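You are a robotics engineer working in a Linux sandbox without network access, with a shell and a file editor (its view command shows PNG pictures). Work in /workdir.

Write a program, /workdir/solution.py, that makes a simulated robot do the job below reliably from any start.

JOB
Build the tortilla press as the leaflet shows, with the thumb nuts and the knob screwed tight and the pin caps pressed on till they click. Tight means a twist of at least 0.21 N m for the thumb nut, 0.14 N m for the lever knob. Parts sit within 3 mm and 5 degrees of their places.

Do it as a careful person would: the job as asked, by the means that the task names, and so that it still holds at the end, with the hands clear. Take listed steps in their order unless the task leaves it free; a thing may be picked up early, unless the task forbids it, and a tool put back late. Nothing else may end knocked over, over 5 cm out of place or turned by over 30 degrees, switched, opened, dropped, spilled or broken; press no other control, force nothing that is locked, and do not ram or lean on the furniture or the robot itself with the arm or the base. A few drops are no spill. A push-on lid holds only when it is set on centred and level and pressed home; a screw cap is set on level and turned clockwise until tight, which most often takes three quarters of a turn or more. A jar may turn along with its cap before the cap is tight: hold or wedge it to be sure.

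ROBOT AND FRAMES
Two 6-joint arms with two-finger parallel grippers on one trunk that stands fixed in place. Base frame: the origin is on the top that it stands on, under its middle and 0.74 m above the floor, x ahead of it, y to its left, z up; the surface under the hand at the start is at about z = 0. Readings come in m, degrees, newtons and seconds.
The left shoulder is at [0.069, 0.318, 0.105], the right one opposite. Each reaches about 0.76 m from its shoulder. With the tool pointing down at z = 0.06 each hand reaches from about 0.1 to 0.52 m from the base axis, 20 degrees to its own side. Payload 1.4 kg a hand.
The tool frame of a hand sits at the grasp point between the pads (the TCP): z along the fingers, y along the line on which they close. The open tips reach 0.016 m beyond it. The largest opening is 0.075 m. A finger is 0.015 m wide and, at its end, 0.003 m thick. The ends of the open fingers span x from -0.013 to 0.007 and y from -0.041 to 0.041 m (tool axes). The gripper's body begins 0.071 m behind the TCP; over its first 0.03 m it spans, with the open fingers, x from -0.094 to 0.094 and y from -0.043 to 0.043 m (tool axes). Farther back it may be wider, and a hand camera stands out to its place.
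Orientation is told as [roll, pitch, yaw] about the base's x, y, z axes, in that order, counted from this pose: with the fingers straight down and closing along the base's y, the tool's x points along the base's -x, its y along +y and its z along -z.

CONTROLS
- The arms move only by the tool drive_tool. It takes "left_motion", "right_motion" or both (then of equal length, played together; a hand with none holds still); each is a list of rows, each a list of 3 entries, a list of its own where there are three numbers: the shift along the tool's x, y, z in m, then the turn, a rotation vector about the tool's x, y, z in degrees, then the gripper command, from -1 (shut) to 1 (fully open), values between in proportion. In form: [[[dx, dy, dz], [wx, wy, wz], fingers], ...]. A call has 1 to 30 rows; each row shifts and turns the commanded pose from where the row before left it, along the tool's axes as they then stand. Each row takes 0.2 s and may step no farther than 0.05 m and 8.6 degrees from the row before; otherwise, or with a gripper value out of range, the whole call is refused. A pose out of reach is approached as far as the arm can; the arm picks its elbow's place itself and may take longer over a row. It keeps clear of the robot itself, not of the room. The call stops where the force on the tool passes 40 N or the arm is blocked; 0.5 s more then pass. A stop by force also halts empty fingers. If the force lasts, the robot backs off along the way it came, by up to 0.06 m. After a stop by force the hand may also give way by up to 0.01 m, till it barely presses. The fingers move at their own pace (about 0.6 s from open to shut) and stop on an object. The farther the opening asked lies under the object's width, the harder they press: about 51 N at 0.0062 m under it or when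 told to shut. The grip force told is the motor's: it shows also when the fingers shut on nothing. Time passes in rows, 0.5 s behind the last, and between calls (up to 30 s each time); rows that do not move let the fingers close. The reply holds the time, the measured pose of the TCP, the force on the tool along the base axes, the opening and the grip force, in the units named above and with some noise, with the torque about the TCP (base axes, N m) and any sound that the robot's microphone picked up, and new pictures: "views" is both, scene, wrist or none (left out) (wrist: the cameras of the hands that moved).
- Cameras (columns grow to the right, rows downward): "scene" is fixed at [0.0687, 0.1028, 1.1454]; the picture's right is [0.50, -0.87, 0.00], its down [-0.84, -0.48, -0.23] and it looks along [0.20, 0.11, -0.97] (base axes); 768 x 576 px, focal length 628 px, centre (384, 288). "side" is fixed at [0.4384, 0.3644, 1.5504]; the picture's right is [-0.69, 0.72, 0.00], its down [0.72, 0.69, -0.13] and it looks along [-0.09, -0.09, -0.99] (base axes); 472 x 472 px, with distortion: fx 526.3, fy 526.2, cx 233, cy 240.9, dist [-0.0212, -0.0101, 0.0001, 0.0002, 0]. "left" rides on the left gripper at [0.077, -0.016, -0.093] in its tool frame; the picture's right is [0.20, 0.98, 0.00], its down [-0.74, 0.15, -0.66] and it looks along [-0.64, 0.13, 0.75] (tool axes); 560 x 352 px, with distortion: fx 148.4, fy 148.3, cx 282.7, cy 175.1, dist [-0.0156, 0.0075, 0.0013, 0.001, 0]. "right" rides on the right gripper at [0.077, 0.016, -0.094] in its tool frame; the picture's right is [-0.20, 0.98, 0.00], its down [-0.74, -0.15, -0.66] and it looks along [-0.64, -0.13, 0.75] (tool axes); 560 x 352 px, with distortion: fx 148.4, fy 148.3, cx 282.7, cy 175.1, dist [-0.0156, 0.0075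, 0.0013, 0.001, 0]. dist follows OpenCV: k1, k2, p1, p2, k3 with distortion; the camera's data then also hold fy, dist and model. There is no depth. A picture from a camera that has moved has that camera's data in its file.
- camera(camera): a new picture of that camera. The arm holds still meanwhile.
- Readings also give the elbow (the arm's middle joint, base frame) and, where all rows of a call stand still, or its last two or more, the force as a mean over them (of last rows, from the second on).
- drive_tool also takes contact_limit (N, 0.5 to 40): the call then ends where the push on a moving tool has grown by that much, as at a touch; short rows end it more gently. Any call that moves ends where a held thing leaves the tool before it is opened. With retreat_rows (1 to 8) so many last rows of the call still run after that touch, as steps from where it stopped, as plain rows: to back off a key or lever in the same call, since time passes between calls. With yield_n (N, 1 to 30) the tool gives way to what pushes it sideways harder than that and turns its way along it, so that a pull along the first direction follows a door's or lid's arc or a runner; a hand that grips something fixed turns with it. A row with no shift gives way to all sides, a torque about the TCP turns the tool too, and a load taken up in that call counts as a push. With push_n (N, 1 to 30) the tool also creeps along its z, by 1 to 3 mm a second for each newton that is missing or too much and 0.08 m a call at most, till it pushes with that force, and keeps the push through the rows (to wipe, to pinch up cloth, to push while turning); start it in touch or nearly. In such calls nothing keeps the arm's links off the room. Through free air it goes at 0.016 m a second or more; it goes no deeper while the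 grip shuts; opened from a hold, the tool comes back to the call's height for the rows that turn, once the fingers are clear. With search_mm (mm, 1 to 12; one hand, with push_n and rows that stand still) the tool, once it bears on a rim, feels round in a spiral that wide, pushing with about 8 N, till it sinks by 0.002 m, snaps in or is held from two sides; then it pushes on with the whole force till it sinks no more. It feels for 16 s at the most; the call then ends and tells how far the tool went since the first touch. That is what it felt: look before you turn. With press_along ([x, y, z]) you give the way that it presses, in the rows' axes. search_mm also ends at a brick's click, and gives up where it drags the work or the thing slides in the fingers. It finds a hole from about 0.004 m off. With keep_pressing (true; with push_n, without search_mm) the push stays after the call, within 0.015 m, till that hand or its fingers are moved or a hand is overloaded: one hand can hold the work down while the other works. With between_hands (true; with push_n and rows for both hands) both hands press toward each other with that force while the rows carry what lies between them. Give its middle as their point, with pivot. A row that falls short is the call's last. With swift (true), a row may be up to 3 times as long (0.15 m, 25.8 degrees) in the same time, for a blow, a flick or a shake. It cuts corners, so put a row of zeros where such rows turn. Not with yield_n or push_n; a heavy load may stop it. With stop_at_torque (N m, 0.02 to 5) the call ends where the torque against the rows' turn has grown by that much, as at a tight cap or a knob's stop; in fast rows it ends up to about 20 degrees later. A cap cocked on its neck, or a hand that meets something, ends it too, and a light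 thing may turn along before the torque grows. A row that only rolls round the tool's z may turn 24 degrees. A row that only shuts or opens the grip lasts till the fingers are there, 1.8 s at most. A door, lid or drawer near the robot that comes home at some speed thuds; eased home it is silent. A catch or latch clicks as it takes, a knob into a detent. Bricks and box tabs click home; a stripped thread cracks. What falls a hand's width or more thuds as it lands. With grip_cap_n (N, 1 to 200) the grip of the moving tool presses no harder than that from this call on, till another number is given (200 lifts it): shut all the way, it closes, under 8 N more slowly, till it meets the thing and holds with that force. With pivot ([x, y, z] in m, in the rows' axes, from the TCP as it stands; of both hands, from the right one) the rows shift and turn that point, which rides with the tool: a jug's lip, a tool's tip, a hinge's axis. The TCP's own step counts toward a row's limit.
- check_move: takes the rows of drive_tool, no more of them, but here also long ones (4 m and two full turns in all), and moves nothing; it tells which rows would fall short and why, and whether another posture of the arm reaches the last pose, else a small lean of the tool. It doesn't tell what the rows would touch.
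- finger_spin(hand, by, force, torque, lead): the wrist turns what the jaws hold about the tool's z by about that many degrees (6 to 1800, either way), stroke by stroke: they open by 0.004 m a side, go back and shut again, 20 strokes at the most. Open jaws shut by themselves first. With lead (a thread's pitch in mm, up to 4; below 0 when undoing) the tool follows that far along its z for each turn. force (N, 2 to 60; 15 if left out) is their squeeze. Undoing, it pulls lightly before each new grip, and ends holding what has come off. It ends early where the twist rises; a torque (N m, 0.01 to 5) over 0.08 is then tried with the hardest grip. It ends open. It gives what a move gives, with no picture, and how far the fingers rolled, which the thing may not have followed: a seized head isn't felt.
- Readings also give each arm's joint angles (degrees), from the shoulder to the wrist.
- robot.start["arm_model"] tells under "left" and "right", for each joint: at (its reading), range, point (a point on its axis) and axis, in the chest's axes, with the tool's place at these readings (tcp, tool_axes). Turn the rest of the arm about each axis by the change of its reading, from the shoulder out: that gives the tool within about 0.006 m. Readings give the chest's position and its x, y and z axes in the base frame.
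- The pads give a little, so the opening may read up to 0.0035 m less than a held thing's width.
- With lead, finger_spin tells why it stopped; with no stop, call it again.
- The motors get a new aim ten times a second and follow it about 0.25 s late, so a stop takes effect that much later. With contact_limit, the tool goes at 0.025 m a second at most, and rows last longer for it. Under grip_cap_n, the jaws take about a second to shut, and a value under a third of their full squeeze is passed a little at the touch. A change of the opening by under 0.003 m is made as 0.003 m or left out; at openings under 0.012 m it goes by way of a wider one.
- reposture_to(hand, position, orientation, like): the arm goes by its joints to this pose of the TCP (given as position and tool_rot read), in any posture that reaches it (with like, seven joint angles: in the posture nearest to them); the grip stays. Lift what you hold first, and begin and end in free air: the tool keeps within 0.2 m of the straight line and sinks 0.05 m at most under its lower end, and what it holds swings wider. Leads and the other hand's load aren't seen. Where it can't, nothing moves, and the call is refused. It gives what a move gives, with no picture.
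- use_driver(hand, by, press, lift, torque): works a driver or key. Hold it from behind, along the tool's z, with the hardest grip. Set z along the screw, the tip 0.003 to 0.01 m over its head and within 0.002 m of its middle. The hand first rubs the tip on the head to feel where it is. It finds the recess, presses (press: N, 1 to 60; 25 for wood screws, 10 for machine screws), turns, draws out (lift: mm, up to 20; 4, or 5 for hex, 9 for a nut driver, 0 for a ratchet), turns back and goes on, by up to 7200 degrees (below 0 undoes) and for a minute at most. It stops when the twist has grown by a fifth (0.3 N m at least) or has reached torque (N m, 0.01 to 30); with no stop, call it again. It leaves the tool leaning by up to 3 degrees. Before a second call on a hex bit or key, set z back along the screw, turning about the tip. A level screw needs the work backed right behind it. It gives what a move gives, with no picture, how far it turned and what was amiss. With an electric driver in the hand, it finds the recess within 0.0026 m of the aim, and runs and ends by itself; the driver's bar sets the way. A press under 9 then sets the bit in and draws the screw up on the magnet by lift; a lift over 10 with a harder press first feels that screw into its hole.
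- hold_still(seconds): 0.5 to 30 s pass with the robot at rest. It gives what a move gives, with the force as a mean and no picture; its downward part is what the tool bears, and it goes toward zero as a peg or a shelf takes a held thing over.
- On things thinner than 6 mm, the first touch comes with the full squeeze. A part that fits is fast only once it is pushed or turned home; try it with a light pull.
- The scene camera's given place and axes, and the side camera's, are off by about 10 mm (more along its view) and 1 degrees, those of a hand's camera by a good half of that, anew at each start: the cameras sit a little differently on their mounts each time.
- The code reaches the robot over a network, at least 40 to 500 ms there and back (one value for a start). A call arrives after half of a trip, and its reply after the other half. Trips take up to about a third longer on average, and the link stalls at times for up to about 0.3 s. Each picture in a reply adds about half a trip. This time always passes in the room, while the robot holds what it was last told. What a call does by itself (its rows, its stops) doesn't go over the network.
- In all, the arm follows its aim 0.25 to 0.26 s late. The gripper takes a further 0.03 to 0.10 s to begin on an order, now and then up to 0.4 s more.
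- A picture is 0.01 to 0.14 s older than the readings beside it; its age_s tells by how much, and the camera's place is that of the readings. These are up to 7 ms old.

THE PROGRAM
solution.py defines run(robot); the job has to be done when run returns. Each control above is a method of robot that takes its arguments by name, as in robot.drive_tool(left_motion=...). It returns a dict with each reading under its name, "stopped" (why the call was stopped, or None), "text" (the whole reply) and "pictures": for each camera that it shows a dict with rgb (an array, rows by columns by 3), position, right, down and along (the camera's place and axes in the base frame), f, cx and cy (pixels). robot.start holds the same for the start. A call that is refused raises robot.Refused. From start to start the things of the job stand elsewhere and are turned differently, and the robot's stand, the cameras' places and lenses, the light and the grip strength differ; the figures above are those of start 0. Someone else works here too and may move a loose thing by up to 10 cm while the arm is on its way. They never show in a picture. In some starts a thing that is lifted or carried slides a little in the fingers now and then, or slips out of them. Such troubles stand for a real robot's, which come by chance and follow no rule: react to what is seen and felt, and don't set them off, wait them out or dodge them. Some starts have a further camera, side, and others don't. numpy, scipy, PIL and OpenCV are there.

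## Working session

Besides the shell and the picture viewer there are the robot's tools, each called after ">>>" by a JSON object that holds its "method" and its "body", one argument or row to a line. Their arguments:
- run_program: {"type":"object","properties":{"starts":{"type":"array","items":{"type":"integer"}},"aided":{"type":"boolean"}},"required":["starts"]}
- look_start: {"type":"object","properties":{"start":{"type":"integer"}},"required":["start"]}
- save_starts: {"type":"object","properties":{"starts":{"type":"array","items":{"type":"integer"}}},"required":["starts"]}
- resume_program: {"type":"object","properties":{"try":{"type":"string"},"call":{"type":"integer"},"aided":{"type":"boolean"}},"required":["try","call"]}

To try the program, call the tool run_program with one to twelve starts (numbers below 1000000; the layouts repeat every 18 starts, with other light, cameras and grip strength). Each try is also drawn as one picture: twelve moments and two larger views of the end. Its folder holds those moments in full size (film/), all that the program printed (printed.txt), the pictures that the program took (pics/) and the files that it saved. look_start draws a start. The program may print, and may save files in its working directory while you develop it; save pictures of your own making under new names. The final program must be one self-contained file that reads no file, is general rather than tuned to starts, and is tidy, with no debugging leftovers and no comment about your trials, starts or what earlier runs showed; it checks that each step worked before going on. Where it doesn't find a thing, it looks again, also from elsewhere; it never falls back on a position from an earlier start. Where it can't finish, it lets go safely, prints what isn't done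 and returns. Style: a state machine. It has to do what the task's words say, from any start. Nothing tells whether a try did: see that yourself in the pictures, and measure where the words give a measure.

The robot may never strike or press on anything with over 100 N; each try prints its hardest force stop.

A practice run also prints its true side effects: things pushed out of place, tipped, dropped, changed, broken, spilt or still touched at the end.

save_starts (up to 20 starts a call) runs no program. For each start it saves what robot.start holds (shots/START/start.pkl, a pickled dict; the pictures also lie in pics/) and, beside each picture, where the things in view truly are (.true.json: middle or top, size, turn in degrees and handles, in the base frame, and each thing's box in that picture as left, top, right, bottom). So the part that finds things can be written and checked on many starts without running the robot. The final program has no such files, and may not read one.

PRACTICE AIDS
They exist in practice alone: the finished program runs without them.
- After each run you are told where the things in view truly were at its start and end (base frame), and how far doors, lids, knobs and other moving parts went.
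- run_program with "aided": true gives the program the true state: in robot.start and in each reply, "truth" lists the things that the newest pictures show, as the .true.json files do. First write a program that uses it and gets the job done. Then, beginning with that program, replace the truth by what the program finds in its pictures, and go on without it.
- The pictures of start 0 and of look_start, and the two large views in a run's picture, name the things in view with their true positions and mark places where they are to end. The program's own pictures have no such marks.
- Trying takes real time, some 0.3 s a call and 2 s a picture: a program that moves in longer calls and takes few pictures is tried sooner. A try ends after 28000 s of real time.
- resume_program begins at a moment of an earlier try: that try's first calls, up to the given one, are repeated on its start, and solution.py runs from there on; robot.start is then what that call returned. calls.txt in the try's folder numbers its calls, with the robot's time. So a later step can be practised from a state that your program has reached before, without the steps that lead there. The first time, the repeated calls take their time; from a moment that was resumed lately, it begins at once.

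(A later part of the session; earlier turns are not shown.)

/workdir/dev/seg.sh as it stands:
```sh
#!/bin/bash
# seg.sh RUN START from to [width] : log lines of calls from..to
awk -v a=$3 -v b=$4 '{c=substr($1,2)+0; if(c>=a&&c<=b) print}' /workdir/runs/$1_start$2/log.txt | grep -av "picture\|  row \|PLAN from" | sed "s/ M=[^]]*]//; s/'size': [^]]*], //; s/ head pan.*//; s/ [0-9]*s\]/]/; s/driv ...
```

```bash
cd /workdir; bash dev/seg.sh 041 74 641 830 200
```

```text
[641] see base OK 0.43/445 d [0.1 0.1 -0. -0. 0. 0. ] sd [0.34 0.29 0.26 0.07 0.08 0.09] 0.13s
[641] see lever OK 0.64/57 d [0. -0. 0. -0. 0. 0.] sd [0.26 0.12 0.42 0.08 0.08 0.05] 0.04s
[641] see rest OK 0.46/52 d [-0. 0. 0. 0. 0. 0.] sd [0.25 0.17 0.3 0.07 0.08 0.17] 0.04s
[641] see pin OK 0.45/34 d [0. 0. -0. -0. -0. 0.] sd [0.26 0.24 0.3 0.07 0.09 0.29] 0.04s
[641] see knob OK 0.57/25 d [0. 0. -0. 0. 0. 0.] sd [0.34 0.2 0.32 0.07 0.09 0.25] 0.04s
[641] see leaflet OK 0.69/252 d [-0. -0. -0. -0. 0. 0.] sd [4.06 4.07 4.02 1.01 1. 1.02] 0.17s
[641] SCAN found [] missing [] 0.9s
[641] MOVE left 0.23 [215.89 -157.33 16.74] way [0. 0. 1.] grip [-2. 0. 20. 0. 165. 0.] 1.0s
[641] STATE fetch lever
[642] reposture_to r n=0 p=[342.55 165.92 135.33] lag=[1.26 -0.95 1.73] dq=[-0.21 -2.61 4.77 -3.2 0.23 -0.52] F=[0.6, 1.1, 0.1] w=35.4/0.1 
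[643] r n=30 p=[240.25 -451.23 319.42] lag=[2.26 0.32 1.68] dq=[0.8 0.34 -0.54 0.01 -0.67 0.52] F=[3.1, 0.0, 5.6] w=35.4/0.0 
[644] l n=18 p=[215.06 -156.81 56.39] lag=[0.72 -0.85 1.56] dq=[0.13 -0.36 0.43 -0.4 -0.1 -0.02] F=[-1.5, 6.7, -0.3] w=41.8/0.1 
[645] see lever OK 0.57/210 0.58/206 0.58/207 d [0.4 1.3 0.2 0.1 0. 0. ] sd [0.54 0.21 0.41 0.14 0.13 0.1 ] 0.23s
[645] see cap OK 0.52/35 d [0.1 -0.3 0.1 -0. -0. 0. ] sd [0.38 0.4 0.52 0.14 0.12 0.95] 0.03s
[645] see leaflet OK 0.70/128 d [-0. 0. 0.2 0. -0. 0. ] sd [4.09 4.09 4.08 1.01 1.01 1.02] 0.07s
[646] l n=14 p=[214.17 -156.43 47.06] lag=[1.29 0.08 -0.72] dq=[0.21 0.25 -0.17 0.19 -0.04 0.08] F=[0.3, 0.2, -0.5] w=41.8/0.0 
[647] see lever OK 0.60/252 0.60/258 0.60/263 d [-0.8 -1.3 -0.2 0. -0. -0.1] sd [0.49 0.19 0.34 0.12 0.12 0.08] 0.28s
[648] l n=4 p=[215.98 -156.76 26.85] lag=[0.95 -0.94 4.03] dq=[0.28 0.08 -0.79 0.6 -0.18 0.32] F=[0.4, -1.6, 1.2] w=41.8/0.0 
[649] l n=14 p=[214.65 -156.54 19.84] lag=[0.5 -0.43 0.04] dq=[0.11 0.2 -0.11 0.01 0.23 0.21] F=[-0.3, 0.2, -0.2] w=41.8/0.1 
[650] l n=2 p=[214.55 -156.29 20.73] lag=[0.1 0.21 0.91] dq=[0.12 0.28 -0.46 0.42 0.24 0.2 ] F=[0.1, 1.5, 0.0] w=27.5/52.8 {grip_cap_n: 200} 
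[651] l n=6 p=[213.81 -156.06 53.92] lag=[0.17 0.47 -1.8 ] dq=[0.16 0.65 0.4 -0.05 0.21 0.2 ] F=[0.0, 2.5, -2.8] w=27.5/52.9 
[652] see lever OK 0.59/184 0.60/180 0.62/181 d [0. 0.2 0.1 0.6 -0.2 -0. ] sd [0.78 0.24 0.36 0.51 0.29 0.14] 0.28s
[652] STATE fit lever
[653] l n=17 p=[375.08 162.65 142.58] lag=[-0.34 -1.38 -1.23] dq=[-0.1 0.7 0.1 0.16 0.27 -0.16] F=[2.8, -2.0, -0.3] w=27.5/52.6 
[654] r n=19 p=[220.98 58.55 103.86] lag=[1.8 0.92 2.03] dq=[-0.06 -0.01 -0.46 0.08 -0.19 -0.11] F=[-2.6, -2.3, -0.7] w=75.1/0.0 
[654] WATCH right True [-210.09 -88.61 225.45] 1.1s
[655] see base OK 0.37/969 0.37/971 0.37/963 d [0.7 -0.1 0.3 -0. -0.1 -0. ] sd [0.31 0.38 0.41 0.11 0.13 0.16] 0.81s
[655] see lever OK 0.45/379 0.46/376 0.47/375 d [0.7 0.3 0.2 -0.5 0.2 0.2] sd [0.41 0.33 0.29 0.36 0.13 0.13] 0.32s
[656] see base OK 0.54/410 0.54/407 0.54/406 d [0.2 0.2 -0.2 0. -0. -0. ] sd [0.22 0.19 0.22 0.1 0.11 0.1 ] 0.52s
[656] see lever OK 0.42/190 0.43/188 0.43/183 d [0.1 0.1 -0. 0.1 -0.1 -0. ] sd [0.41 0.19 0.27 0.33 0.16 0.1 ] 0.15s
[657] l n=14 p=[374.76 163.35 144.2 ] lag=[-0.87 -1.6 0.31] dq=[-0.02 0.35 0.2 0.1 -0.08 0.02] F=[-0.6, -0.8, -2.5] w=27.5/52.5 
[658] l n=14 p=[375.36 164.74 143.39] lag=[-0.08 0.33 -0.5 ] dq=[-0.03 0.35 0.32 0.03 0.17 -0.03] F=[-0.8, 0.7, -2.6] w=27.5/53.4 
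[659] see base OK 0.37/1014 0.38/1009 0.38/1017 d [0.1 -0.2 -0. -0. -0. -0. ] sd [0.25 0.27 0.29 0.09 0.1 0.1 ] 0.68s
[659] see lever OK 0.47/388 0.47/386 0.48/387 d [0.2 0.5 0. -0.3 0. 0.1] sd [0.32 0.29 0.24 0.27 0.1 0.1 ] 0.33s
[660] see base OK 0.52/428 0.52/429 0.52/425 d [0. 0. -0.1 0. 0. 0. ] sd [0.21 0.18 0.2 0.09 0.1 0.09] 0.56s
[660] see lever OK 0.42/190 0.43/185 0.49/236 d [0. 0. -0. 0.1 -0. -0. ] sd [0.34 0.17 0.23 0.26 0.13 0.08] 0.24s
[661] l n=14 p=[375.8 164.8 144.47] lag=[0.12 -0.07 0.5 ] dq=[-0.01 0.54 -0.05 0.34 0.08 0.06] F=[-0.8, -0.1, -1.8] w=27.5/52.8 
[662] see base OK 0.38/1019 0.38/1014 0.38/1018 d [0.1 -0.1 0. -0. -0. -0. ] sd [0.21 0.23 0.24 0.08 0.09 0.09] 0.73s
[662] see lever OK 0.47/394 0.47/395 0.48/396 d [-0.1 -0.4 -0.1 -0.1 0. -0. ] sd [0.28 0.26 0.21 0.23 0.09 0.09] 0.29s
[663] see base OK 0.50/469 0.50/472 0.50/465 d [0.1 0.1 -0. 0. 0. 0. ] sd [0.2 0.17 0.18 0.09 0.09 0.08] 0.59s
[663] see lever OK 0.41/195 0.42/187 0.43/180 d [0. 0. -0. 0.1 -0. -0. ] sd [0.31 0.15 0.21 0.23 0.12 0.08] 0.26s
[663] WORK 30.7 [0.14 0. 30.36 -0.01 0.17 -0.06]
[664] l n=10 p=[375.71 163.3 136.83] lag=[0.57 -0.91 4.12] dq=[0.11 0.06 -0.34 0.37 -0.4 0.19] F=[0.2, 0.4, 0.9] w=27.5/52.6 
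[664] WORK 23.6 [0.39 -1.38 22.77 -0.64 -0.45 -0.2 ]
[665] l n=10 p=[375.95 163.52 132.62] lag=[0.8 -0.92 7.02] dq=[0.2 -0.19 -0.67 0.66 -0.53 0.08] F=[2.2, -0.2, 3.8] w=27.5/52.5 
[665] WORK 19.8 [0.71 -1.25 18.58 -0.91 -0.66 -0.01]
[666] l n=10 p=[376.3 163.65 124.77] lag=[2.67 -1.65 6.33] dq=[0.21 -0.32 -0.33 -0.12 -0.5 -0.1 ] F=[-0.2, 0.7, 2.3] w=27.5/53.2 
[666] WORK 11.6 [0.99 -1.09 10.72 -0.82 -0.47 0.22]
[667] l n=10 p=[376.93 163.41 119.16] lag=[1.98 -2.15 6.54] dq=[0.08 -0.16 -0.58 0.27 -0.52 0.1 ] F=[1.0, 1.2, 2.8] w=27.5/53.4 
[667] WORK 6.4 [1.69 -1.36 5.12 -0.9 -0.67 0.02]
[668] l n=10 p=[377.17 163.99 118.89] lag=[4.18 -2.01 11.34] dq=[0.14 -0.74 -0.91 0.17 -0.28 -0.05] F=[0.9, 0.4, 3.8] w=27.5/53.3 
[668] WORK 6.6 [2.05 -0.73 4.86 -0.79 -0.96 0.22]
[669] l n=10 p=[378.05 164.46 118.5 ] lag=[7.05 -1.92 14.32] dq=[0.21 -1.06 -1.17 -0.18 -0.07 0.16] F=[2.4, -0.8, 6.7] w=27.5/53.1 
[669] WORK 6.6 [3. -0.21 4.48 -0.59 -1.15 0.06]
[670] l n=10 p=[379.08 164.34 117.92] lag=[9.88 -2.97 17.06] dq=[0.09 -1.38 -1.38 -0.64 0.22 0.17] F=[1.4, 0.5, 6.7] w=27.5/52.4 
[670] WORK 6.6 [4.13 -0.26 3.92 -0.39 -1.44 0.03]
[671] l n=10 p=[379.58 163.93 117.51] lag=[11.65 -3.82 18.86] dq=[0.03 -1.44 -1.71 -0.74 0.32 0.09] F=[-0.1, -0.5, 6.8] w=27.5/52.5 
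[671] WORK 6.2 [4.62 -0.64 3.5 -0.29 -1.44 0.06]
[671] SHORT 6.4
[672] see base OK 0.36/934 0.36/933 0.36/932 d [0. 0. 0. 0. -0. -0.] sd [0.19 0.2 0.22 0.08 0.09 0.08] 0.79s
[672] see lever MOVED 0.09/272 0.39/308 0.39/307 d [-2.9 -0.4 2.3 -0.2 11.4 -0.1] sd [0.6 0.46 0.44 0.37 0.19 0.19] 0.27s
[673] see base OK 0.58/334 0.59/326 0.60/330 d [-0.8 0.2 -0.4 0.1 0.1 -0.1] sd [0.33 0.18 0.2 0.11 0.1 0.11] 0.50s
[673] see lever OK 0.39/225 0.39/222 0.45/234 d [-0.5 -0.3 0.2 0.1 0.1 0.2] sd [0.51 0.21 0.28 0.33 0.16 0.12] 0.27s
[673] SITS insert False 26.1 [1.25 -1.37 6.6 -0.47 10.12 0.09]
[674] l n=10 p=[376.67 164.73 139.72] lag=[1.24 -0.42 -1.53] dq=[0.23 0.83 0.02 0.31 -0.53 0.36] F=[1.7, 0.3, -1.6] w=27.5/53.2 
[675] r n=4 p=[287.38 68.23 87.87] lag=[-1.5 -0.62 0.34] dq=[0.17 -0.36 0.35 -0.03 -0.27 -0.01] F=[2.1, 1.7, 0.1] w=75.1/0.0 
[675] WATCH right True [-153.01 -110.58 205.94] 0.8s
[676] see base OK 0.41/799 0.41/801 0.41/798 d [-0. -0.2 -0.2 -0.1 -0. -0. ] sd [0.24 0.39 0.36 0.12 0.12 0.16] 0.86s
[676] see lever OK 0.51/459 0.52/456 0.52/458 d [-0.1 0.5 -0.2 -0.2 0.6 -0. ] sd [0.21 0.38 0.26 0.25 0.12 0.14] 0.41s
[677] see base OK 0.48/367 0.52/317 0.51/318 d [-0.2 0.4 0.1 0.1 0. -0.1] sd [0.45 0.19 0.21 0.1 0.1 0.14] 0.42s
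[677] see lever MOVED 0.39/233 0.49/224 0.56/200 d [2.5 -0.6 0.9 0.2 1.6 0.6] sd [6.4 0.57 0.62 1.31 0.3 0.19] 0.24s
[678] l n=14 p=[372.83 165.61 139.3 ] lag=[0.24 0.11 -1.31] dq=[-0.02 0.36 0.55 0.09 0.03 0.13] F=[-0.5, -0.3, -2.0] w=27.5/52.9 
[679] see base OK 0.41/803 0.42/804 0.42/800 d [0.1 -0. -0. -0. -0. -0. ] sd [0.19 0.28 0.25 0.1 0.1 0.11] 0.78s
[679] see lever MOVED 0.48/477 0.52/472 0.53/469 d [-2.7 0.4 -1. -0.4 -1.1 -0.4] sd [0.22 0.4 0.27 0.33 0.14 0.19] 0.47s
[680] see base OK 0.50/310 0.50/312 0.51/309 d [-0.1 0.5 0.1 0.1 0. 0. ] sd [0.43 0.19 0.21 0.1 0.1 0.12] 0.46s
[680] see lever MOVED 0.48/227 0.54/169 0.46/280 d [0.6 -0.3 0.9 0.1 1.1 0.5] sd [2.41 0.26 0.38 0.45 0.26 0.18] 0.23s
[681] l n=14 p=[375.65 164.89 140.95] lag=[1.19 0.09 0.49] dq=[0.1 0.58 0.17 0.25 -0.02 0.12] F=[1.4, -0.6, -1.5] w=27.5/53.1 
[682] l n=14 p=[373.54 165.17 141.03] lag=[-1.22 -0.3 0.58] dq=[-0.02 0.36 0.25 0.43 -0.08 0.1 ] F=[0.3, -0.8, -1.1] w=27.5/53.3 
[683] l n=14 p=[374.38 164.91 140.23] lag=[0.09 0.49 -0.21] dq=[0.09 0.33 0.38 0.28 -0.09 0.09] F=[0.8, 0.2, -0.6] w=27.5/53.6 
[684] see base OK 0.42/799 0.42/803 0.42/804 d [-0. -0. 0. -0. -0. -0.] sd [0.17 0.24 0.23 0.09 0.09 0.09] 0.85s
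[684] see lever MOVED 0.51/472 0.53/471 0.54/469 d [-0.5 0.9 -1. -0.2 -1.1 -0.3] sd [0.22 0.39 0.27 0.29 0.14 0.18] 0.49s
[685] see base OK 0.49/320 0.50/312 0.50/312 d [0. 0.3 0.2 0. 0. 0. ] sd [0.44 0.19 0.21 0.1 0.1 0.11] 0.33s
[685] see lever MOVED 0.48/231 0.55/172 0.46/285 d [0.6 -0.2 0.7 0.1 1.2 0.4] sd [2.42 0.25 0.38 0.42 0.26 0.17] 0.18s
[685] WORK 29.6 [-0.44 -0.06 29.5 -0.09 0.07 0.02]
[686] l n=10 p=[375.15 165.12 134.8 ] lag=[0.21 -0.96 6.64] dq=[-0.02 -0.36 -0.22 0.7 -0.17 0.13] F=[0.1, -0.7, 2.8] w=27.5/52.4 
[686] WORK 25.7 [0.4 -0.42 24.3 -0.38 -0.73 -0.05]
[687] l n=10 p=[375.37 165.13 138.65] lag=[1.02 0.23 -0.53] dq=[0.15 0.5 0.32 0.15 -0.03 0.11] F=[-0.4, 0.3, -1.6] w=27.5/52.7 
[687] WORK 28.2 [0.66 -0.47 28.11 0.08 -0.04 -0.03]
[688] l n=10 p=[375.75 165.15 133.62] lag=[1.1 -1.08 6.8 ] dq=[-0.1 -0.29 -0.27 0.56 0.06 0.22] F=[2.0, 0.3, 3.1] w=27.5/52.8 
[688] WORK 24.9 [1.32 -0.54 23.13 -0.23 -0.94 -0.11]
[689] l n=10 p=[374.41 165.74 138.08] lag=[0.73 -0.22 -0.31] dq=[0.02 0.3 0.53 -0.05 0.07 0.07] F=[0.6, -0.9, -0.2] w=27.5/53.1 
[689] WORK 28.0 [0.32 -1.06 27.55 0.05 -0.25 -0.12]
[690] l n=10 p=[373.72 166.07 132.19] lag=[-0.21 -0.76 5.67] dq=[0.04 -0.23 -0.21 0.82 -0.31 0.23] F=[-1.5, -0.5, 0.9] w=27.5/53.2 
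[690] WORK 22.5 [-0.31 -0.85 21.68 -0.36 -0.45 -0.26]
[691] l n=10 p=[375.59 165.96 137.25] lag=[0.19 0.83 -0.28] dq=[0.19 0.37 0.37 0.33 -0.03 0.05] F=[-0.2, -0.2, -0.4] w=27.5/53.6 
[691] WORK 26.8 [0.44 1.56 26.71 0.08 0.05 0.31]
[692] l n=10 p=[377.24 164.88 132.21] lag=[2.17 -0.1 6.78] dq=[0.21 -0.14 -0.43 0.58 -0.13 0.36] F=[0.7, -1.1, 2.7] w=27.5/52.9 
[692] WORK 23.3 [2.35 0.33 21.72 -0.32 -0.85 -0.04]
[693] l n=10 p=[373.35 166.59 137.07] lag=[0.11 -0.43 -0.45] dq=[-0.03 0.37 0.44 0.18 0.06 -0.13] F=[-0.5, 1.1, -1.2] w=27.5/52.9 
[693] WORK 26.6 [-0.17 -0.96 26.53 0.02 -0.06 0.06]
[694] l n=10 p=[373.85 166.16 130.7 ] lag=[0.85 -0.76 5.45] dq=[0.14 -0.15 -0.2 0.59 -0.34 0.18] F=[-1.2, 0.3, 2.4] w=27.5/52.8 
[694] WORK 21.2 [0.47 -1.56 20.2 -0.47 -0.56 -0.26]
[695] l n=10 p=[374.82 164.72 137.36] lag=[-0.3 -0.15 -0.18] dq=[-0.03 0.17 0.62 0.08 0.02 0.11] F=[0.6, -0.2, 0.6] w=27.5/53.1 
[695] WORK 27.1 [0.18 1.09 26.83 0.04 -0.16 0.15]
[696] l n=10 p=[375.07 162.95 124.95] lag=[0.5 -0.7 -0.69] dq=[-0.06 0.29 0.64 -0.15 0.08 -0.09] F=[0.6, 0.0, 0.7] w=27.5/52.7 
[696] WORK 14.9 [0.46 -0.71 14.42 -0.04 -0.26 0.1 ]
[697] l n=10 p=[374.64 162.88 113.24] lag=[0.07 -0.74 -0.18] dq=[-0.19 0.29 0.5 0.07 0.29 -0.13] F=[-1.4, 1.6, -1.5] w=27.5/52.8 
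[697] WORK 3.2 [0.03 -0.72 2.71 0.14 -0.26 0.09]
[698] l n=10 p=[377.17 162.11 112.09] lag=[3.29 -0.38 3.58] dq=[0.12 0.09 0.08 -0.15 0.17 0.16] F=[0.0, 0.4, -0.7] w=27.5/53.0 
[698] WORK 3.4 [2.76 -1.62 1.6 -0.19 -0.95 -0.12]
[699] l n=10 p=[377.97 162.62 111.5 ] lag=[7.65 -2.55 7.72] dq=[0.07 -0.18 -0.24 -0.96 0.26 0.14] F=[-0.1, -1.1, 2.2] w=27.5/53.0 
[699] WORK 2.8 [3.57 -1.13 1.01 -0.27 -0.95 0.03]
[700] l n=10 p=[378.23 162.66 111.21] lag=[12.01 -4.13 12.03] dq=[0.05 -0.56 -0.48 -1.79 0.48 0.13] F=[-0.8, 0.8, 3.2] w=27.5/52.9 
[700] WORK 2.7 [3.85 -1.09 0.72 -0.27 -1.05 0.06]
[701] l n=10 p=[378.79 163.43 111.12] lag=[16.69 -5.1 16.4 ] dq=[0. -0.84 -0.9 -2.41 0.99 0.06] F=[-1.6, 0.5, 2.8] w=27.5/52.9 
[701] WORK 2.8 [4.45 -0.24 0.63 -0.01 -1.15 0.27]
[702] l n=10 p=[378.43 162.56 110.9 ] lag=[20.92 -6.81 20.55] dq=[0.14 -1.24 -1.19 -3.14 0.81 0.12] F=[-1.8, 1.0, 4.8] w=27.5/52.9 
[702] WORK 2.4 [4.05 -1.2 0.42 -0.27 -1.05 0.06]
[702] SHORT 2.4
[703] see base OK 0.41/653 0.42/646 0.42/652 d [-0. 0.1 0. -0. -0. -0. ] sd [0.16 0.22 0.22 0.09 0.09 0.08] 0.78s
[703] see lever MOVED 0.15/164 0.47/179 0.48/182 d [-0.9 0.9 1.3 -0.2 2.9 -0.1] sd [0.54 0.78 0.65 0.46 0.45 0.45] 0.25s
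[704] see base OK 0.49/333 0.51/329 0.51/330 d [-0.9 0.7 -0.7 0.1 0.2 -0.1] sd [0.4 0.2 0.19 0.1 0.1 0.13] 0.38s
[704] see lever OK 0.50/174 0.59/262 0.59/193 d [-0.1 0. -0.6 0.4 0.5 -0.1] sd [0.61 0.26 0.3 0.41 0.18 0.15] 0.18s
[704] SITS insert True 7.0 [2.57 -2.52 1.53 -0.27 2.33 -0.03]
[705] l n=6 p=[379.19 163.47 112.28] lag=[0.1 0.6 0.4] dq=[0.12 -0.12 0.24 -0.29 0.12 0.08] F=[-0.1, -0.1, 0.0] w=35.4/0.2 
[706] l n=6 p=[379.24 163.37 144.61] lag=[0.26 0.11 -2.38] dq=[0.09 0.21 0.45 -0.53 0.06 0.08] F=[-1.7, -0.7, -0.7] w=35.4/0.0 
[707] see base OK 0.43/654 0.43/654 0.43/659 d [-0.1 0.2 0. -0. -0. 0. ] sd [0.2 0.28 0.2 0.08 0.08 0.11] 0.63s
[707] see lever OK 0.48/245 d [0.4 0. -0.9 -0.3 -1.2 0.6] sd [0.3 0.64 0.49 0.46 0.33 0.43] 0.03s
[708] see base OK 0.50/393 0.49/392 0.50/381 d [0.3 -0. 0.2 -0. -0. -0. ] sd [0.33 0.19 0.21 0.11 0.1 0.12] 0.34s
[708] see lever OK 0.46/191 d [0.4 0.7 -0.3 0.4 -0.7 -1. ] sd [0.42 0.25 0.34 0.4 0.2 0.14] 0.04s
[708] SITS check_seat True 4.2 [3.28 -1.96 0.32 -0.14 0.42 -0.33]
[708] STATE tick_off lever
[709] hold_still {seconds: 0.5} 
[709] CHECKPOINT tick_off done=11
[709] STATE choose lever pin
[710] see base OK 0.46/569 d [0.2 -0.1 -0. 0. -0. 0. ] sd [0.33 0.3 0.25 0.06 0.08 0.11] 0.15s
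[710] see rest OK 0.46/52 d [0. -0. -0. 0. -0. 0.] sd [0.25 0.17 0.29 0.07 0.08 0.17] 0.05s
[710] see pin OK 0.46/34 d [-0. 0. -0. -0. -0. 0.] sd [0.26 0.23 0.29 0.07 0.09 0.29] 0.04s
[710] see leaflet OK 0.66/208 d [-0. 0. -0. 0. 0. -0.] sd [4.06 4.07 4.02 1.01 1. 1.02] 0.18s
[710] SCAN found [] missing [] 0.8s
[710] MOVE left 0.65 [360.47 320.81 11.11] way [0. 0. 1.] grip [0. 12. 10. 123. -123. 10.] 1.0s
[710] STATE fetch lever pin
[711] r n=19 p=[240.59 -450.79 320.02] lag=[2.56 0.72 2.18] dq=[0.71 0.22 -0.5 -0.11 -0.41 0.67] F=[0.6, -0.2, -0.1] w=75.1/0.1 
[712] l n=15 p=[359.37 352.28 59.1 ] lag=[3.3 2.02 2.47] dq=[-0.06 -0.17 -0.43 -0.43 0.47 0.22] F=[0.9, 0.8, 0.7] w=35.4/0.1 
[713] see rest OK 0.44/171 d [-0.2 -0.2 -0. -0. 0. 0. ] sd [0.23 0.22 0.38 0.14 0.14 0.19] 0.04s
[713] see pin OK 0.38/98 0.48/117 0.48/118 d [0.3 0. -0. 0. -0. 0.1] sd [0.22 0.25 0.38 0.14 0.14 0.28] 0.21s
[714] l n=14 p=[356.88 350.59 48.77] lag=[0.99 0.12 -0.7 ] dq=[-0.02 0.13 0.14 -0.44 0.11 -0.23] F=[-0.6, -0.5, -0.2] w=35.4/0.1 
[715] see pin OK 0.38/108 0.42/111 0.42/112 d [0.1 -0.3 -0.1 -0. 0. 0.1] sd [0.21 0.29 0.38 0.14 0.14 0.25] 0.21s
[716] l n=4 p=[356.9 350.77 26.96] lag=[1.06 0.18 2.51] dq=[-0.13 -0.27 -0.1 -0.17 0.24 -0.41] F=[-0.1, -0.4, 1.3] w=35.4/0.1 
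[717] l n=14 p=[356.07 350.44 21.71] lag=[0.21 -0.03 0.27] dq=[-0.02 -0.01 0.2 -0.48 0.09 -0.28] F=[0.6, 1.0, 0.5] w=35.4/0.0 
[718] l n=2 p=[356.07 350.44 21.71] lag=[0.04 -0.01 0.05] dq=[-0.02 -0.01 0.2 -0.48 0.09 -0.28] F=[0.8, 0.7, -0.6] w=21.1/52.9 {grip_cap_n: 200} 
[719] l n=6 p=[355.78 349.66 54.45] lag=[-0.33 -0.7 -2.17] dq=[0.03 0.5 0.43 -0.71 0.08 -0.14] F=[0.0, -0.6, -0.1] w=21.1/52.8 
[720] STATE fit lever pin
[721] l n=8 p=[267.02 256.02 114.47] lag=[0.33 1.38 -0.33] dq=[0.67 -0.08 0.57 -0.88 -0.02 0.47] F=[-3.1, -1.4, -2.8] w=21.1/53.3 
< truncated lines 155-213 >
...2.1 [0.4 52.08 -3.49 2.85 0.44 0.66]
[751] l n=10 p=[262.18 248.15 115.08] lag=[0.78 -2.02 0.18] dq=[-0.52 0.43 0.01 -0.43 0.24 -0.63] F=[3.9, 1.4, 1.3] w=20.7/53.5 
[751] WORK 53.1 [0.44 53.13 0.18 -0.13 0.21 -0.36]
[752] l n=10 p=[264.67 241.3 113.4 ] lag=[2.64 4.77 -1.64] dq=[-0.02 0.53 -0.15 -0.62 2.06 -0.73] F=[-0.3, 1.9, 0.3] w=20.7/53.0 
[752] WORK 46.6 [3.12 46.59 -1.88 1.67 -0.01 0.68]
[753] l n=10 p=[264.7 240.59 113.83] lag=[2.85 11.42 -1.31] dq=[0.52 0.03 -0.29 -0.38 3.77 -0.51] F=[-0.7, 5.0, 1.1] w=20.7/52.6 
[753] WORK 46.3 [3.27 46.21 -1.78 3.35 -0.53 0.81]
[754] l n=10 p=[266.35 248.92 120.61] lag=[-0.44 -1.29 -0.72] dq=[-0.42 0.15 0.37 -0.51 0.44 -0.65] F=[-1.4, -0.1, -0.8] w=20.7/52.9 
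[754] WORK 53.9 [-0.75 53.89 -0.75 0.07 0.22 -0.25]
[755] l n=10 p=[267.58 246.62 118.51] lag=[0.09 9.31 -2.96] dq=[0.31 0.23 0.07 -0.32 3.28 -0.13] F=[0.3, 2.8, 1.0] w=20.7/53.0 
[755] WORK 52.2 [0.62 52.12 -3.42 2.88 0.14 0.4 ]
[755] SHORT 51.8
[756] see base OK 0.47/983 0.47/989 0.47/987 d [0.4 -0.3 -0.1 -0. -0. 0. ] sd [0.16 0.24 0.2 0.1 0.08 0.09] 0.50s
[756] see pin OK 0.45/77 0.45/77 0.46/80 d [-0.2 0.2 0.2 -0.3 -0. -0.1] sd [0.25 0.92 0.37 0.96 0.7 0.55] 0.11s
[757] see base OK 0.45/1014 0.46/955 0.46/986 d [0. -1.4 0.4 -0.1 0. -0. ] sd [0.18 0.2 0.22 0.11 0.08 0.07] 0.47s
[758] l n=4 p=[266.83 253.69 115.53] lag=[0.21 1.22 0.48] dq=[-0.47 0.01 -0.06 -0.23 1.37 -0.99] F=[-0.1, -0.1, 0.8] w=20.7/53.2 
[759] r n=26 p=[252.53 99.42 159.67] lag=[1.4 -0.67 -1.76] dq=[-0.24 0.14 0.11 -0.11 0.26 -0.62] F=[-0.6, -0.5, 0.7] w=75.1/0.0 
[759] WATCH right True [-257.53 -89.81 124. ] 0.9s
[760] see base OK 0.41/1255 0.41/1253 0.41/1256 d [-0.1 -0. 0.2 0. -0.1 0.2] sd [0.35 0.33 0.27 0.09 0.11 0.16] 0.75s
[760] see fork OK 0.40/535 d [0.1 0.1 -0.1 0. 0. 0. ] sd [0.29 0.22 0.2 0.11 0.13 0.18] 0.06s
[760] see pin MOVED 0.21/103 0.39/113 0.40/108 d [0. -1.1 1.6 -3.3 -0.1 -0. ] sd [0.63 1. 0.27 0.58 0.8 0.68] 0.14s
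[761] see base OK 0.42/1046 0.43/1047 0.44/1031 d [0.3 0.5 -0.1 -0.1 0. -0.2] sd [0.19 0.2 0.24 0.1 0.08 0.08] 0.66s
[761] see fork OK 0.40/137 d [-0.1 -0.1 0. 0. -0. 0. ] sd [0.19 0.21 0.33 0.11 0.11 0.13] 0.04s
[762] l n=14 p=[267.73 252.73 114.25] lag=[0.72 -1.63 0.11] dq=[-0.4 0.35 0.07 -0.45 0.23 -0.63] F=[0.2, 0.7, 0.6] w=20.7/53.1 
[763] l n=14 p=[268.07 254.07 113.34] lag=[1.22 0.47 -0.79] dq=[-0.15 0.64 0.05 -0.68 0.17 -0.37] F=[0.6, -0.9, -0.1] w=20.7/53.2 
[764] l n=14 p=[266.41 254.18 114.84] lag=[-0.58 -0.03 0.71] dq=[-0.18 0.52 -0.05 -0.34 0.19 -0.59] F=[-0.6, 0.1, 0.4] w=20.7/52.8 
[765] see base OK 0.41/1276 0.41/1272 0.41/1252 d [0. 0. 0.1 0. -0. 0. ] sd [0.25 0.24 0.22 0.08 0.1 0.1 ] 0.76s
[765] see fork OK 0.40/539 d [0. 0. -0.1 0. 0. 0. ] sd [0.23 0.18 0.17 0.09 0.11 0.14] 0.07s
[765] see pin OK 0.37/103 0.37/103 0.29/109 d [-0.1 0.1 -0.2 0. -0. -0. ] sd [0.49 0.76 0.24 0.43 0.79 0.67] 0.22s
[766] see base OK 0.43/956 0.43/958 0.43/958 d [0.1 -0.1 0.1 -0.1 -0. -0. ] sd [0.18 0.2 0.24 0.1 0.08 0.07] 0.67s
[766] see fork OK 0.40/128 d [-0.1 -0.1 0.1 0. -0. 0. ] sd [0.18 0.2 0.32 0.11 0.1 0.12] 0.04s
[766] WORK 59.5 [-0.51 59.54 0.49 -0.05 0.03 0.31]
[767] l n=10 p=[266.56 243.08 113.78] lag=[-0.47 0.74 -0.46] dq=[0.02 0.53 0.08 -0.42 0.21 -0.06] F=[-0.9, 0.4, -0.3] w=20.7/53.4 
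[767] WORK 48.4 [-0.43 48.45 -0.45 -0.03 0.02 -0.25]
[768] l n=10 p=[266.02 240.4 115.65] lag=[-1.08 9.38 1.3 ] dq=[0.55 -0.11 -0.37 0.4 2.54 -0.07] F=[0.6, 3.1, 3.1] w=21.1/52.7 
[768] WORK 46.2 [-0.82 46.18 0.95 2.27 -0.38 0.27]
[769] l n=10 p=[266.5 251.08 114.65] lag=[-0.53 1.22 -0.26] dq=[0.26 0.49 0.1 -0.39 0.07 -0.04] F=[-0.7, -1.6, -1.4] w=21.1/52.9 
[769] WORK 56.4 [-0.76 56.42 -0.24 -0.16 0.04 -0.29]
[770] l n=10 p=[266.43 241.71 114.75] lag=[-1.13 1.75 -0.19] dq=[0.09 0.27 0.15 -0.31 0.47 -0.12] F=[-0.5, -0.2, -0.1] w=21.1/52.9 
[770] WORK 47.1 [-0.84 47.13 -0.23 0.25 -0.06 0.06]
[771] l n=10 p=[265.89 240.2 115.77] lag=[-1.58 10.38 0.75] dq=[0.67 -0.14 -0.26 0.45 2.72 -0.14] F=[-1.4, 5.6, 3.0] w=21.1/52.6 
[771] WORK 46.1 [-1.28 46.01 0.35 2.48 -0.26 0.46]
[772] l n=10 p=[265.45 249.89 114.09] lag=[-0.54 0.07 -0.24] dq=[-0.15 0.4 0.13 -0.45 0.18 -0.37] F=[-0.8, -1.1, 0.2] w=21.1/52.7 
[772] WORK 55.3 [-0.82 55.27 -0.24 -0.02 -0.05 -0.38]
[773] l n=10 p=[265.98 241.11 113.99] lag=[-0.59 2.33 -0.37] dq=[-0.02 0.31 0.08 -0.29 0.79 -0.63] F=[-1.5, 1.7, -0.2] w=21.1/52.8 
[773] WORK 46.6 [-0.21 46.59 -0.45 0.59 -0.04 0.47]
[774] l n=10 p=[265.9 240.15 115.72] lag=[-0.52 10.87 1.26] dq=[0.74 -0.29 -0.29 0.25 2.82 -0.09] F=[-0.2, 4.6, 2.6] w=21.1/52.9 
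[774] WORK 46.0 [-0.19 45.98 0.89 2.56 -0.65 0.48]
[775] l n=10 p=[265.93 249.88 116.99] lag=[-0.76 0.02 -0.38] dq=[-0.06 0.39 0.2 -0.49 0.06 -0.16] F=[0.1, -0.5, -0.9] w=21.1/52.8 
[775] WORK 55.2 [-1.06 55.24 -0.37 -0.13 -0.05 -0.49]
[776] l n=10 p=[265.6 241.89 115.27] lag=[-1.72 3.14 -2.12] dq=[-0.01 0.33 0.4 -0.4 1.06 -0.41] F=[-0.4, 1.0, -1.0] w=21.1/52.9 
[776] WORK 47.4 [-1.36 47.42 -2.28 0.87 0.17 0.26]
[777] l n=10 p=[265.54 240.36 116.05] lag=[-1.67 10.23 -1.4 ] dq=[0.62 0.18 -0.01 0.19 2.74 -0.07] F=[0.5, 2.6, 0.4] w=21.1/53.1 
[777] WORK 46.2 [-1.4 46.18 -1.83 2.52 0.04 0.33]
[778] l n=10 p=[268.58 250.24 113.52] lag=[-0.41 0.38 -0.33] dq=[-0.11 0.35 0.17 -0.54 0.24 -0.33] F=[0.2, 0.8, -1.7] w=21.1/52.8 
[778] WORK 55.6 [-0.68 55.6 -0.34 0.05 -0.14 -0.37]
[779] l n=10 p=[269.05 245.88 111.95] lag=[-0.56 6.77 -1.98] dq=[0.11 0.24 0.19 -0.42 2.18 -0.45] F=[-0.3, 1.8, -0.1] w=21.1/52.8 
[779] WORK 51.6 [-0.08 51.56 -2.29 1.96 -0.17 0.42]
[780] l n=10 p=[262.45 249.46 116.4 ] lag=[-0.85 -0.34 -0.21] dq=[-0.29 0.24 0.22 -0.43 0.21 -0.8 ] F=[1.0, -0.2, -0.1] w=21.1/52.8 
[780] WORK 54.9 [-1.09 54.88 -0.21 0.03 -0.05 -0.08]
[781] l n=10 p=[262.04 245.88 115.4 ] lag=[-1.93 7.57 -1.26] dq=[0.27 0.17 0.06 0.01 2.27 -0.08] F=[-0.3, 1.5, 0.0] w=21.1/53.3 
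[781] WORK 51.7 [-1.49 51.66 -1.61 2.06 0.02 0.21]
[782] l n=10 p=[268.36 250.13 117.5 ] lag=[-2.11 0.25 -0.44] dq=[-0.11 0.2 0.32 -0.26 0.22 -0.5 ] F=[0.7, 1.2, 0.4] w=21.1/53.2 
[782] WORK 55.5 [-2.37 55.49 -0.47 0.03 0.15 -0.2 ]
[783] l n=10 p=[269.53 245.86 115.95] lag=[-1.56 7.14 -2.09] dq=[0.14 0.15 0.27 -0.29 2.27 -0.32] F=[0.0, 2.1, 0.3] w=21.1/52.6 
[783] WORK 51.6 [-1.1 51.56 -2.43 2.06 -0.07 0.32]
[784] l n=10 p=[266.47 249.94 113.03] lag=[0.4 0.12 0.75] dq=[-0.18 0.36 -0.08 -0.42 0.22 -0.61] F=[-2.2, 0.7, -1.0] w=21.1/53.2 
[784] WORK 55.3 [0.15 55.32 0.76 0.04 -0.24 -0.16]
[785] l n=10 p=[266.17 241.02 113.21] lag=[-0.46 2.41 0.92] dq=[0.25 0.01 0.08 -0.36 0.5 -0.08] F=[-1.5, 1.3, 1.1] w=21.1/52.9 
[785] WORK 46.4 [-0.13 46.45 0.9 0.29 -0.44 0.19]
[786] l n=10 p=[266.14 240.03 113.62] lag=[-0.42 11.16 1.24] dq=[0.77 -0.13 -0.42 0.35 2.89 0.15] F=[1.1, 3.6, 4.5] w=21.1/52.9 
[786] WORK 45.9 [-0.14 45.87 0.84 2.64 -0.55 0.28]
[787] l n=10 p=[263.35 249.97 117.77] lag=[-1.29 0.13 -1.16] dq=[-0.16 0.43 0.31 -0.46 0.22 -0.35] F=[0.5, -0.4, -0.7] w=21.1/53.0 
[787] WORK 55.4 [-1.59 55.38 -1.2 0.04 0.15 -0.4 ]
[788] l n=10 p=[263.93 245.97 117.01] lag=[-1.36 7.42 -2.01] dq=[0.15 0.33 0.09 -0.18 2.37 -0.11] F=[0.2, 1.2, 0.3] w=21.1/52.8 
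[788] WORK 51.8 [-0.93 51.75 -2.38 2.16 0.03 0.12]
[789] l n=10 p=[270.48 250.74 114.11] lag=[-0.92 0.84 -0.37] dq=[0.11 0.39 0.18 -0.38 0.12 -0.28] F=[0.5, -0.4, -0.4] w=21.1/52.7 
[789] WORK 56.1 [-1.17 56.06 -0.37 -0.06 0.05 -0.19]
[790] l n=10 p=[270.56 246.08 112.44] lag=[-1.47 6.75 -2.12] dq=[0.11 0.19 0.27 -0.34 2.18 -0.25] F=[-0.3, 0.7, 0.2] w=21.1/52.6 
[790] WORK 51.8 [-1.03 51.75 -2.45 1.96 -0.07 0.22]
[791] l n=10 p=[261.45 250.61 115.2 ] lag=[-1.22 0.76 0.98] dq=[0.1 -0.04 0.17 -0.34 0.13 -0.13] F=[0.5, -0.2, 0.1] w=21.1/53.3 
[791] WORK 56.0 [-1.49 56.03 1. -0.04 -0.35 -0.36]
[792] l n=10 p=[262.14 246.03 113.1 ] lag=[-1.2 6.89 -1.16] dq=[0.41 0.19 0.1 -0.19 1.88 -0.04] F=[2.7, 2.3, 1.5] w=21.1/52.8 
[792] WORK 51.8 [-0.75 51.74 -1.44 1.66 -0.09 0.31]
[793] l n=10 p=[267.22 249.83 120.71] lag=[-1.85 -0.03 0.1 ] dq=[-0.2 0.14 0.24 -0.29 0.22 -0.31] F=[-1.2, -0.7, -1.2] w=21.1/52.4 
[793] WORK 55.2 [-2.16 55.21 0.08 0.04 -0.04 -0.48]
[794] l n=10 p=[268.2 246.07 119.23] lag=[-1.52 7.68 -1.45] dq=[0.38 0.2 0.11 -0.08 2.16 -0.27] F=[0.8, 4.3, -0.3] w=21.1/52.8 
[794] WORK 51.8 [-1.03 51.77 -1.78 1.95 0.03 0.51]
[794] SHORT 51.5
[795] see base OK 0.42/1251 0.43/1250 0.43/1251 d [0.1 -0.1 0. -0. -0. 0. ] sd [0.25 0.24 0.22 0.07 0.09 0.09] 0.72s
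[795] see pin MOVED 0.29/94 0.39/102 0.39/102 d [-0.1 0.5 0.4 -3. -0.1 -0. ] sd [0.64 0.98 0.28 0.71 0.87 0.79] 0.09s
[796] see base OK 0.46/926 0.46/930 0.47/943 d [0.2 -1.1 0.2 -0.2 -0.1 -0.1] sd [0.19 0.21 0.23 0.1 0.08 0.07] 0.58s
[797] l n=4 p=[265.29 251.98 116.01] lag=[-1.5 -0.4 1.41] dq=[-0.14 0.21 -0.07 0. -0.02 -0.46] F=[0.8, 0.7, 0.1] w=21.1/52.7 
[798] r n=17 p=[284.82 75.85 76.58] lag=[-0.57 0.93 2.81] dq=[0.2 -0.28 -0.22 0.16 -0.14 -0.11] F=[-0.6, -0.1, 1.4] w=75.1/0.1 
[798] WATCH right True [-195.92 -103.88 166.46] 1.6s
[799] see base OK 0.43/1253 0.44/1249 0.44/1249 d [-0.1 0.2 0.1 0.1 -0. -0. ] sd [0.24 0.4 0.3 0.11 0.11 0.15] 0.85s
[799] see fork OK 0.45/324 d [0.1 0.1 -0. 0. 0. -0.1] sd [0.22 0.26 0.21 0.11 0.12 0.16] 0.06s
[799] see pin OK 0.41/147 0.45/144 0.48/153 d [0.9 -0.2 0.5 0.2 -0. 0. ] sd [0.38 0.84 0.29 0.56 0.84 0.68] 0.18s
[800] see base OK 0.46/866 0.46/870 0.46/875 d [0.4 0.3 0. 0. 0. 0. ] sd [0.19 0.2 0.23 0.09 0.08 0.08] 0.60s
[800] see fork OK 0.38/125 d [-0. 0.1 0. -0. -0. -0. ] sd [0.18 0.2 0.31 0.11 0.1 0.12] 0.04s
[801] l n=14 p=[264.19 253.1 114.22] lag=[-2.25 -0.56 -0.02] dq=[-0.33 0.12 0.29 -0.23 0.17 -0.48] F=[0.8, 0.3, -0.7] w=21.1/53.0 
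[802] l n=14 p=[266.1 254.21 114.3 ] lag=[-0.36 0.54 0.08] dq=[-0.16 0.35 0.1 -0.1 0.19 -0.03] F=[-0.4, 0.0, -0.2] w=21.1/53.1 
[803] l n=14 p=[267.17 254.01 114.63] lag=[0.77 0.34 0.39] dq=[0.05 0.26 0.11 -0.3 0. 0.13] F=[0.3, 0.6, -0.2] w=21.1/52.9 
[804] see base OK 0.42/1241 0.43/1251 0.43/1250 d [-0.1 0.1 -0. 0. -0. 0. ] sd [0.18 0.28 0.23 0.09 0.09 0.1 ] 0.71s
[804] see fork OK 0.43/323 d [-0. 0.1 -0. -0. 0. -0. ] sd [0.18 0.2 0.17 0.09 0.1 0.12] 0.04s
[804] see pin OK 0.46/148 0.44/129 0.49/137 d [-0.1 -0.1 0. 0.1 0. 0. ] sd [0.34 0.76 0.28 0.51 0.8 0.62] 0.15s
[805] see base OK 0.51/923 0.52/920 0.52/921 d [-0.2 -0.9 0.1 -0. 0. -0.1] sd [0.18 0.18 0.23 0.09 0.08 0.07] 0.45s
[805] see fork OK 0.35/140 d [-0.1 0. 0. -0. -0. 0. ] sd [0.17 0.2 0.3 0.1 0.1 0.11] 0.03s
[806] l n=14 p=[265.76 254.91 115.01] lag=[-0.75 0.27 0.86] dq=[-0.01 -0.09 0.16 -0.12 0.16 -0.1 ] F=[1.1, 0.4, 0.7] w=21.1/53.2 
[807] l n=14 p=[267.08 254.06 114. ] lag=[0.54 -0.53 -0.14] dq=[-0.17 0.09 0.1 -0.18 0.14 -0.47] F=[-1.4, 0.4, 0.0] w=21.1/52.4 
[808] l n=14 p=[266.27 253.77 113.06] lag=[-0.27 -0.63 -1.04] dq=[-0.24 0.18 0.29 -0.32 0.05 -0.35] F=[0.1, -0.1, 0.0] w=21.1/53.6 
[809] see base OK 0.42/1251 0.44/1248 0.44/1254 d [-0.2 0. -0.1 -0. -0. 0. ] sd [0.18 0.26 0.22 0.08 0.08 0.09] 0.59s
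[809] see fork OK 0.45/317 d [-0.1 0. -0.1 -0. 0. -0. ] sd [0.18 0.19 0.17 0.09 0.1 0.11] 0.04s
[809] see pin OK 0.44/136 0.45/137 0.49/149 d [-0.2 -0.3 -0.3 0.1 -0. 0. ] sd [0.33 0.72 0.28 0.47 0.78 0.59] 0.14s
[810] see base OK 0.46/880 0.48/818 0.47/877 d [0.1 0. -0.1 0. 0.1 0.1] sd [0.18 0.19 0.22 0.09 0.08 0.07] 0.71s
[810] see fork OK 0.35/161 d [-0. -0. 0. -0. -0. 0.] sd [0.17 0.19 0.29 0.1 0.1 0.11] 0.05s
[811] l n=14 p=[265.96 253.67 114.88] lag=[-0.22 0.21 0.8 ] dq=[-0.17 0.1 0.11 -0.05 0.08 -0.51] F=[-0.2, 0.7, -0.1] w=21.1/52.9 
[812] l n=14 p=[266.53 253.82 114.42] lag=[0.19 -0.29 0.3 ] dq=[-0.36 -0.05 0.16 -0.21 0.2 -0.49] F=[1.0, 0.2, -0.1] w=21.1/53.1 
[813] see base OK 0.42/1252 0.43/1254 0.43/1260 d [-0.1 0. -0. 0. -0. 0. ] sd [0.16 0.23 0.2 0.07 0.08 0.08] 0.74s
[813] see fork OK 0.45/327 d [-0. 0. -0. -0. 0. -0.] sd [0.16 0.17 0.15 0.08 0.09 0.1 ] 0.05s
[813] see pin OK 0.42/141 0.42/145 0.48/135 d [0. -0.1 0.1 0.2 -0. 0.2] sd [0.31 0.69 0.27 0.45 0.76 0.56] 0.15s
[814] see base OK 0.48/861 0.49/855 0.49/823 d [-0. -0.1 -0. 0. 0. 0. ] sd [0.17 0.19 0.21 0.09 0.07 0.06] 0.69s
[814] see fork OK 0.36/152 d [-0. 0. 0.1 -0. -0. 0. ] sd [0.17 0.19 0.28 0.1 0.09 0.1 ] 0.05s
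[814] WORK 58.8 [0.32 58.76 0.36 0.28 -0.3 0.06]
[815] l n=10 p=[265.83 242.6 113.58] lag=[-0.64 0.72 -0.38] dq=[-0.13 0.07 0.18 -0.01 0.18 -0.41] F=[-0.9, 0.8, -1.1] w=21.1/53.3 
[815] WORK 47.4 [-0.6 47.41 -0.38 -0.01 0.28 0.12]
[816] l n=10 p=[265.69 240.06 115.34] lag=[-0.91 9.59 1.27] dq=[0.32 -0.39 -0.33 0.78 2.64 -0.17] F=[-1.1, 2.3, 2.0] w=21.1/53.1 
[816] WORK 45.3 [-0.65 45.29 0.87 2.41 -0.13 0.33]
[817] l n=10 p=[265.79 250.68 114.2 ] lag=[-0.58 0.38 -0.58] dq=[-0.24 -0.03 0.29 -0.2 0.21 -0.33] F=[-0.1, 0.2, -1.4] w=21.1/53.0 
[817] WORK 55.5 [-0.82 55.49 -0.58 0.01 0.12 -0.29]
[818] l n=10 p=[266.42 240.86 114.17] lag=[-0.51 1.32 -0.61] dq=[-0.22 0.06 0.17 -0.03 0.5 -0.5 ] F=[-0.1, -0.3, -1.0] w=21.1/52.9 
[818] WORK 45.7 [-0.17 45.72 -0.67 0.31 0.22 0.34]
[819] l n=10 p=[266.27 239.7 115.41] lag=[-0.54 10.79 0.51] dq=[0.37 -0.49 -0.14 0.59 2.99 -0.44] F=[0.0, 5.9, 2.4] w=21.1/53.3 
[819] WORK 45.1 [-0.19 44.99 0.06 2.75 -0.29 0.64]
[820] l n=10 p=[266.37 239.31 115.31] lag=[-0.84 16.81 -1.36] dq=[0.74 -0.46 -0.09 0.79 4.62 -0.19] F=[0.3, 6.4, 3.1] w=21.1/53.0 
[820] WORK 44.6 [-0.12 44.57 -0.02 2.65 -0.3 0.54]
[821] l n=10 p=[266.07 238.98 115.31] lag=[-1.52 22.66 -3.3 ] dq=[0.9 -0.52 -0.03 1.08 6.44 -0.26] F=[-0.4, 6.2, 2.8] w=21.1/53.6 
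[821] WORK 44.3 [-0.42 44.26 -0.04 2.75 -0.29 0.54]
[822] l n=10 p=[265.97 238.53 115.62] lag=[-1.96 28.24 -5.09] dq=[0.93 -0.54 -0.09 1.47 8.35 -0.57] F=[-0.4, 9.0, 3.3] w=21.1/52.8 
[822] WORK 43.9 [-0.5 43.85 0.23 2.94 -0.28 0.65]
[823] l n=10 p=[266.02 237.63 115.4 ] lag=[-2.08 33.84 -7.54] dq=[1.4 -0.42 -0.05 1.67 9.78 -0.22] F=[-1.1, 10.4, 1.6] w=21.1/53.0 
[823] WORK 43.0 [-0.53 42.9 0.07 2.64 -0.2 0.39]
[823] SHORT 43.0
[824] see base OK 0.41/1263 0.42/1256 0.42/1258 d [-0. 0. 0. 0. -0. 0.] sd [0.15 0.21 0.18 0.07 0.07 0.08] 0.81s
[824] see pin OK 0.41/127 0.44/128 0.47/130 d [-0.3 0.8 0.3 -0. -0.1 0. ] sd [0.36 0.77 0.32 0.43 0.75 0.55] 0.14s
[825] see base OK 0.44/889 0.44/903 0.48/891 d [-0.9 -3.3 0.6 -0.3 0. -0.3] sd [0.18 0.21 0.21 0.1 0.07 0.07] 0.55s
[826] l n=10 p=[266.93 253.4 113.5 ] lag=[0.79 0.82 -0.55] dq=[-0.29 0.03 0.19 -0.42 0.42 -0.43] F=[-1.2, -1.3, -0.3] w=21.1/52.5 
[826] TROUBLE the pin does not go into its place
[826] STATE recover lever pin
[827] l n=2 p=[266.86 253.33 113.51] lag=[0.69 0.62 -0.55] dq=[-0.34 -0.02 0.22 -0.42 0.41 -0.58] F=[0.2, 0.2, 0.4] w=21.1/53.1 
[829] see base OK 0.46/616 d [-0.2 0.2 -0. -0. -0. 0.2] sd [0.43 0.39 0.25 0.06 0.08 0.21] 0.15s
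[829] see rest OK 0.28/34 d [-0. 0. 0. 0. 0. 0.] sd [0.24 0.17 0.29 0.07 0.08 0.16] 0.04s
[829] see leaflet OK 0.67/290 d [-0. 0. -0. 0. -0. -0.] sd [4.06 4.06 4.02 1.01 1. 1.01] 0.18s
[829] SCAN found [] missing [] 0.7s
[829] STATE set_down lever pin
[830] r n=20 p=[240.35 -450.46 316.57] lag=[1.96 1.52 -1.12] dq=[0.63 -0.09 0.39 -0.3 -0.19 0.54] F=[2.7, 0.7, 4.0] w=75.1/0.0 
```

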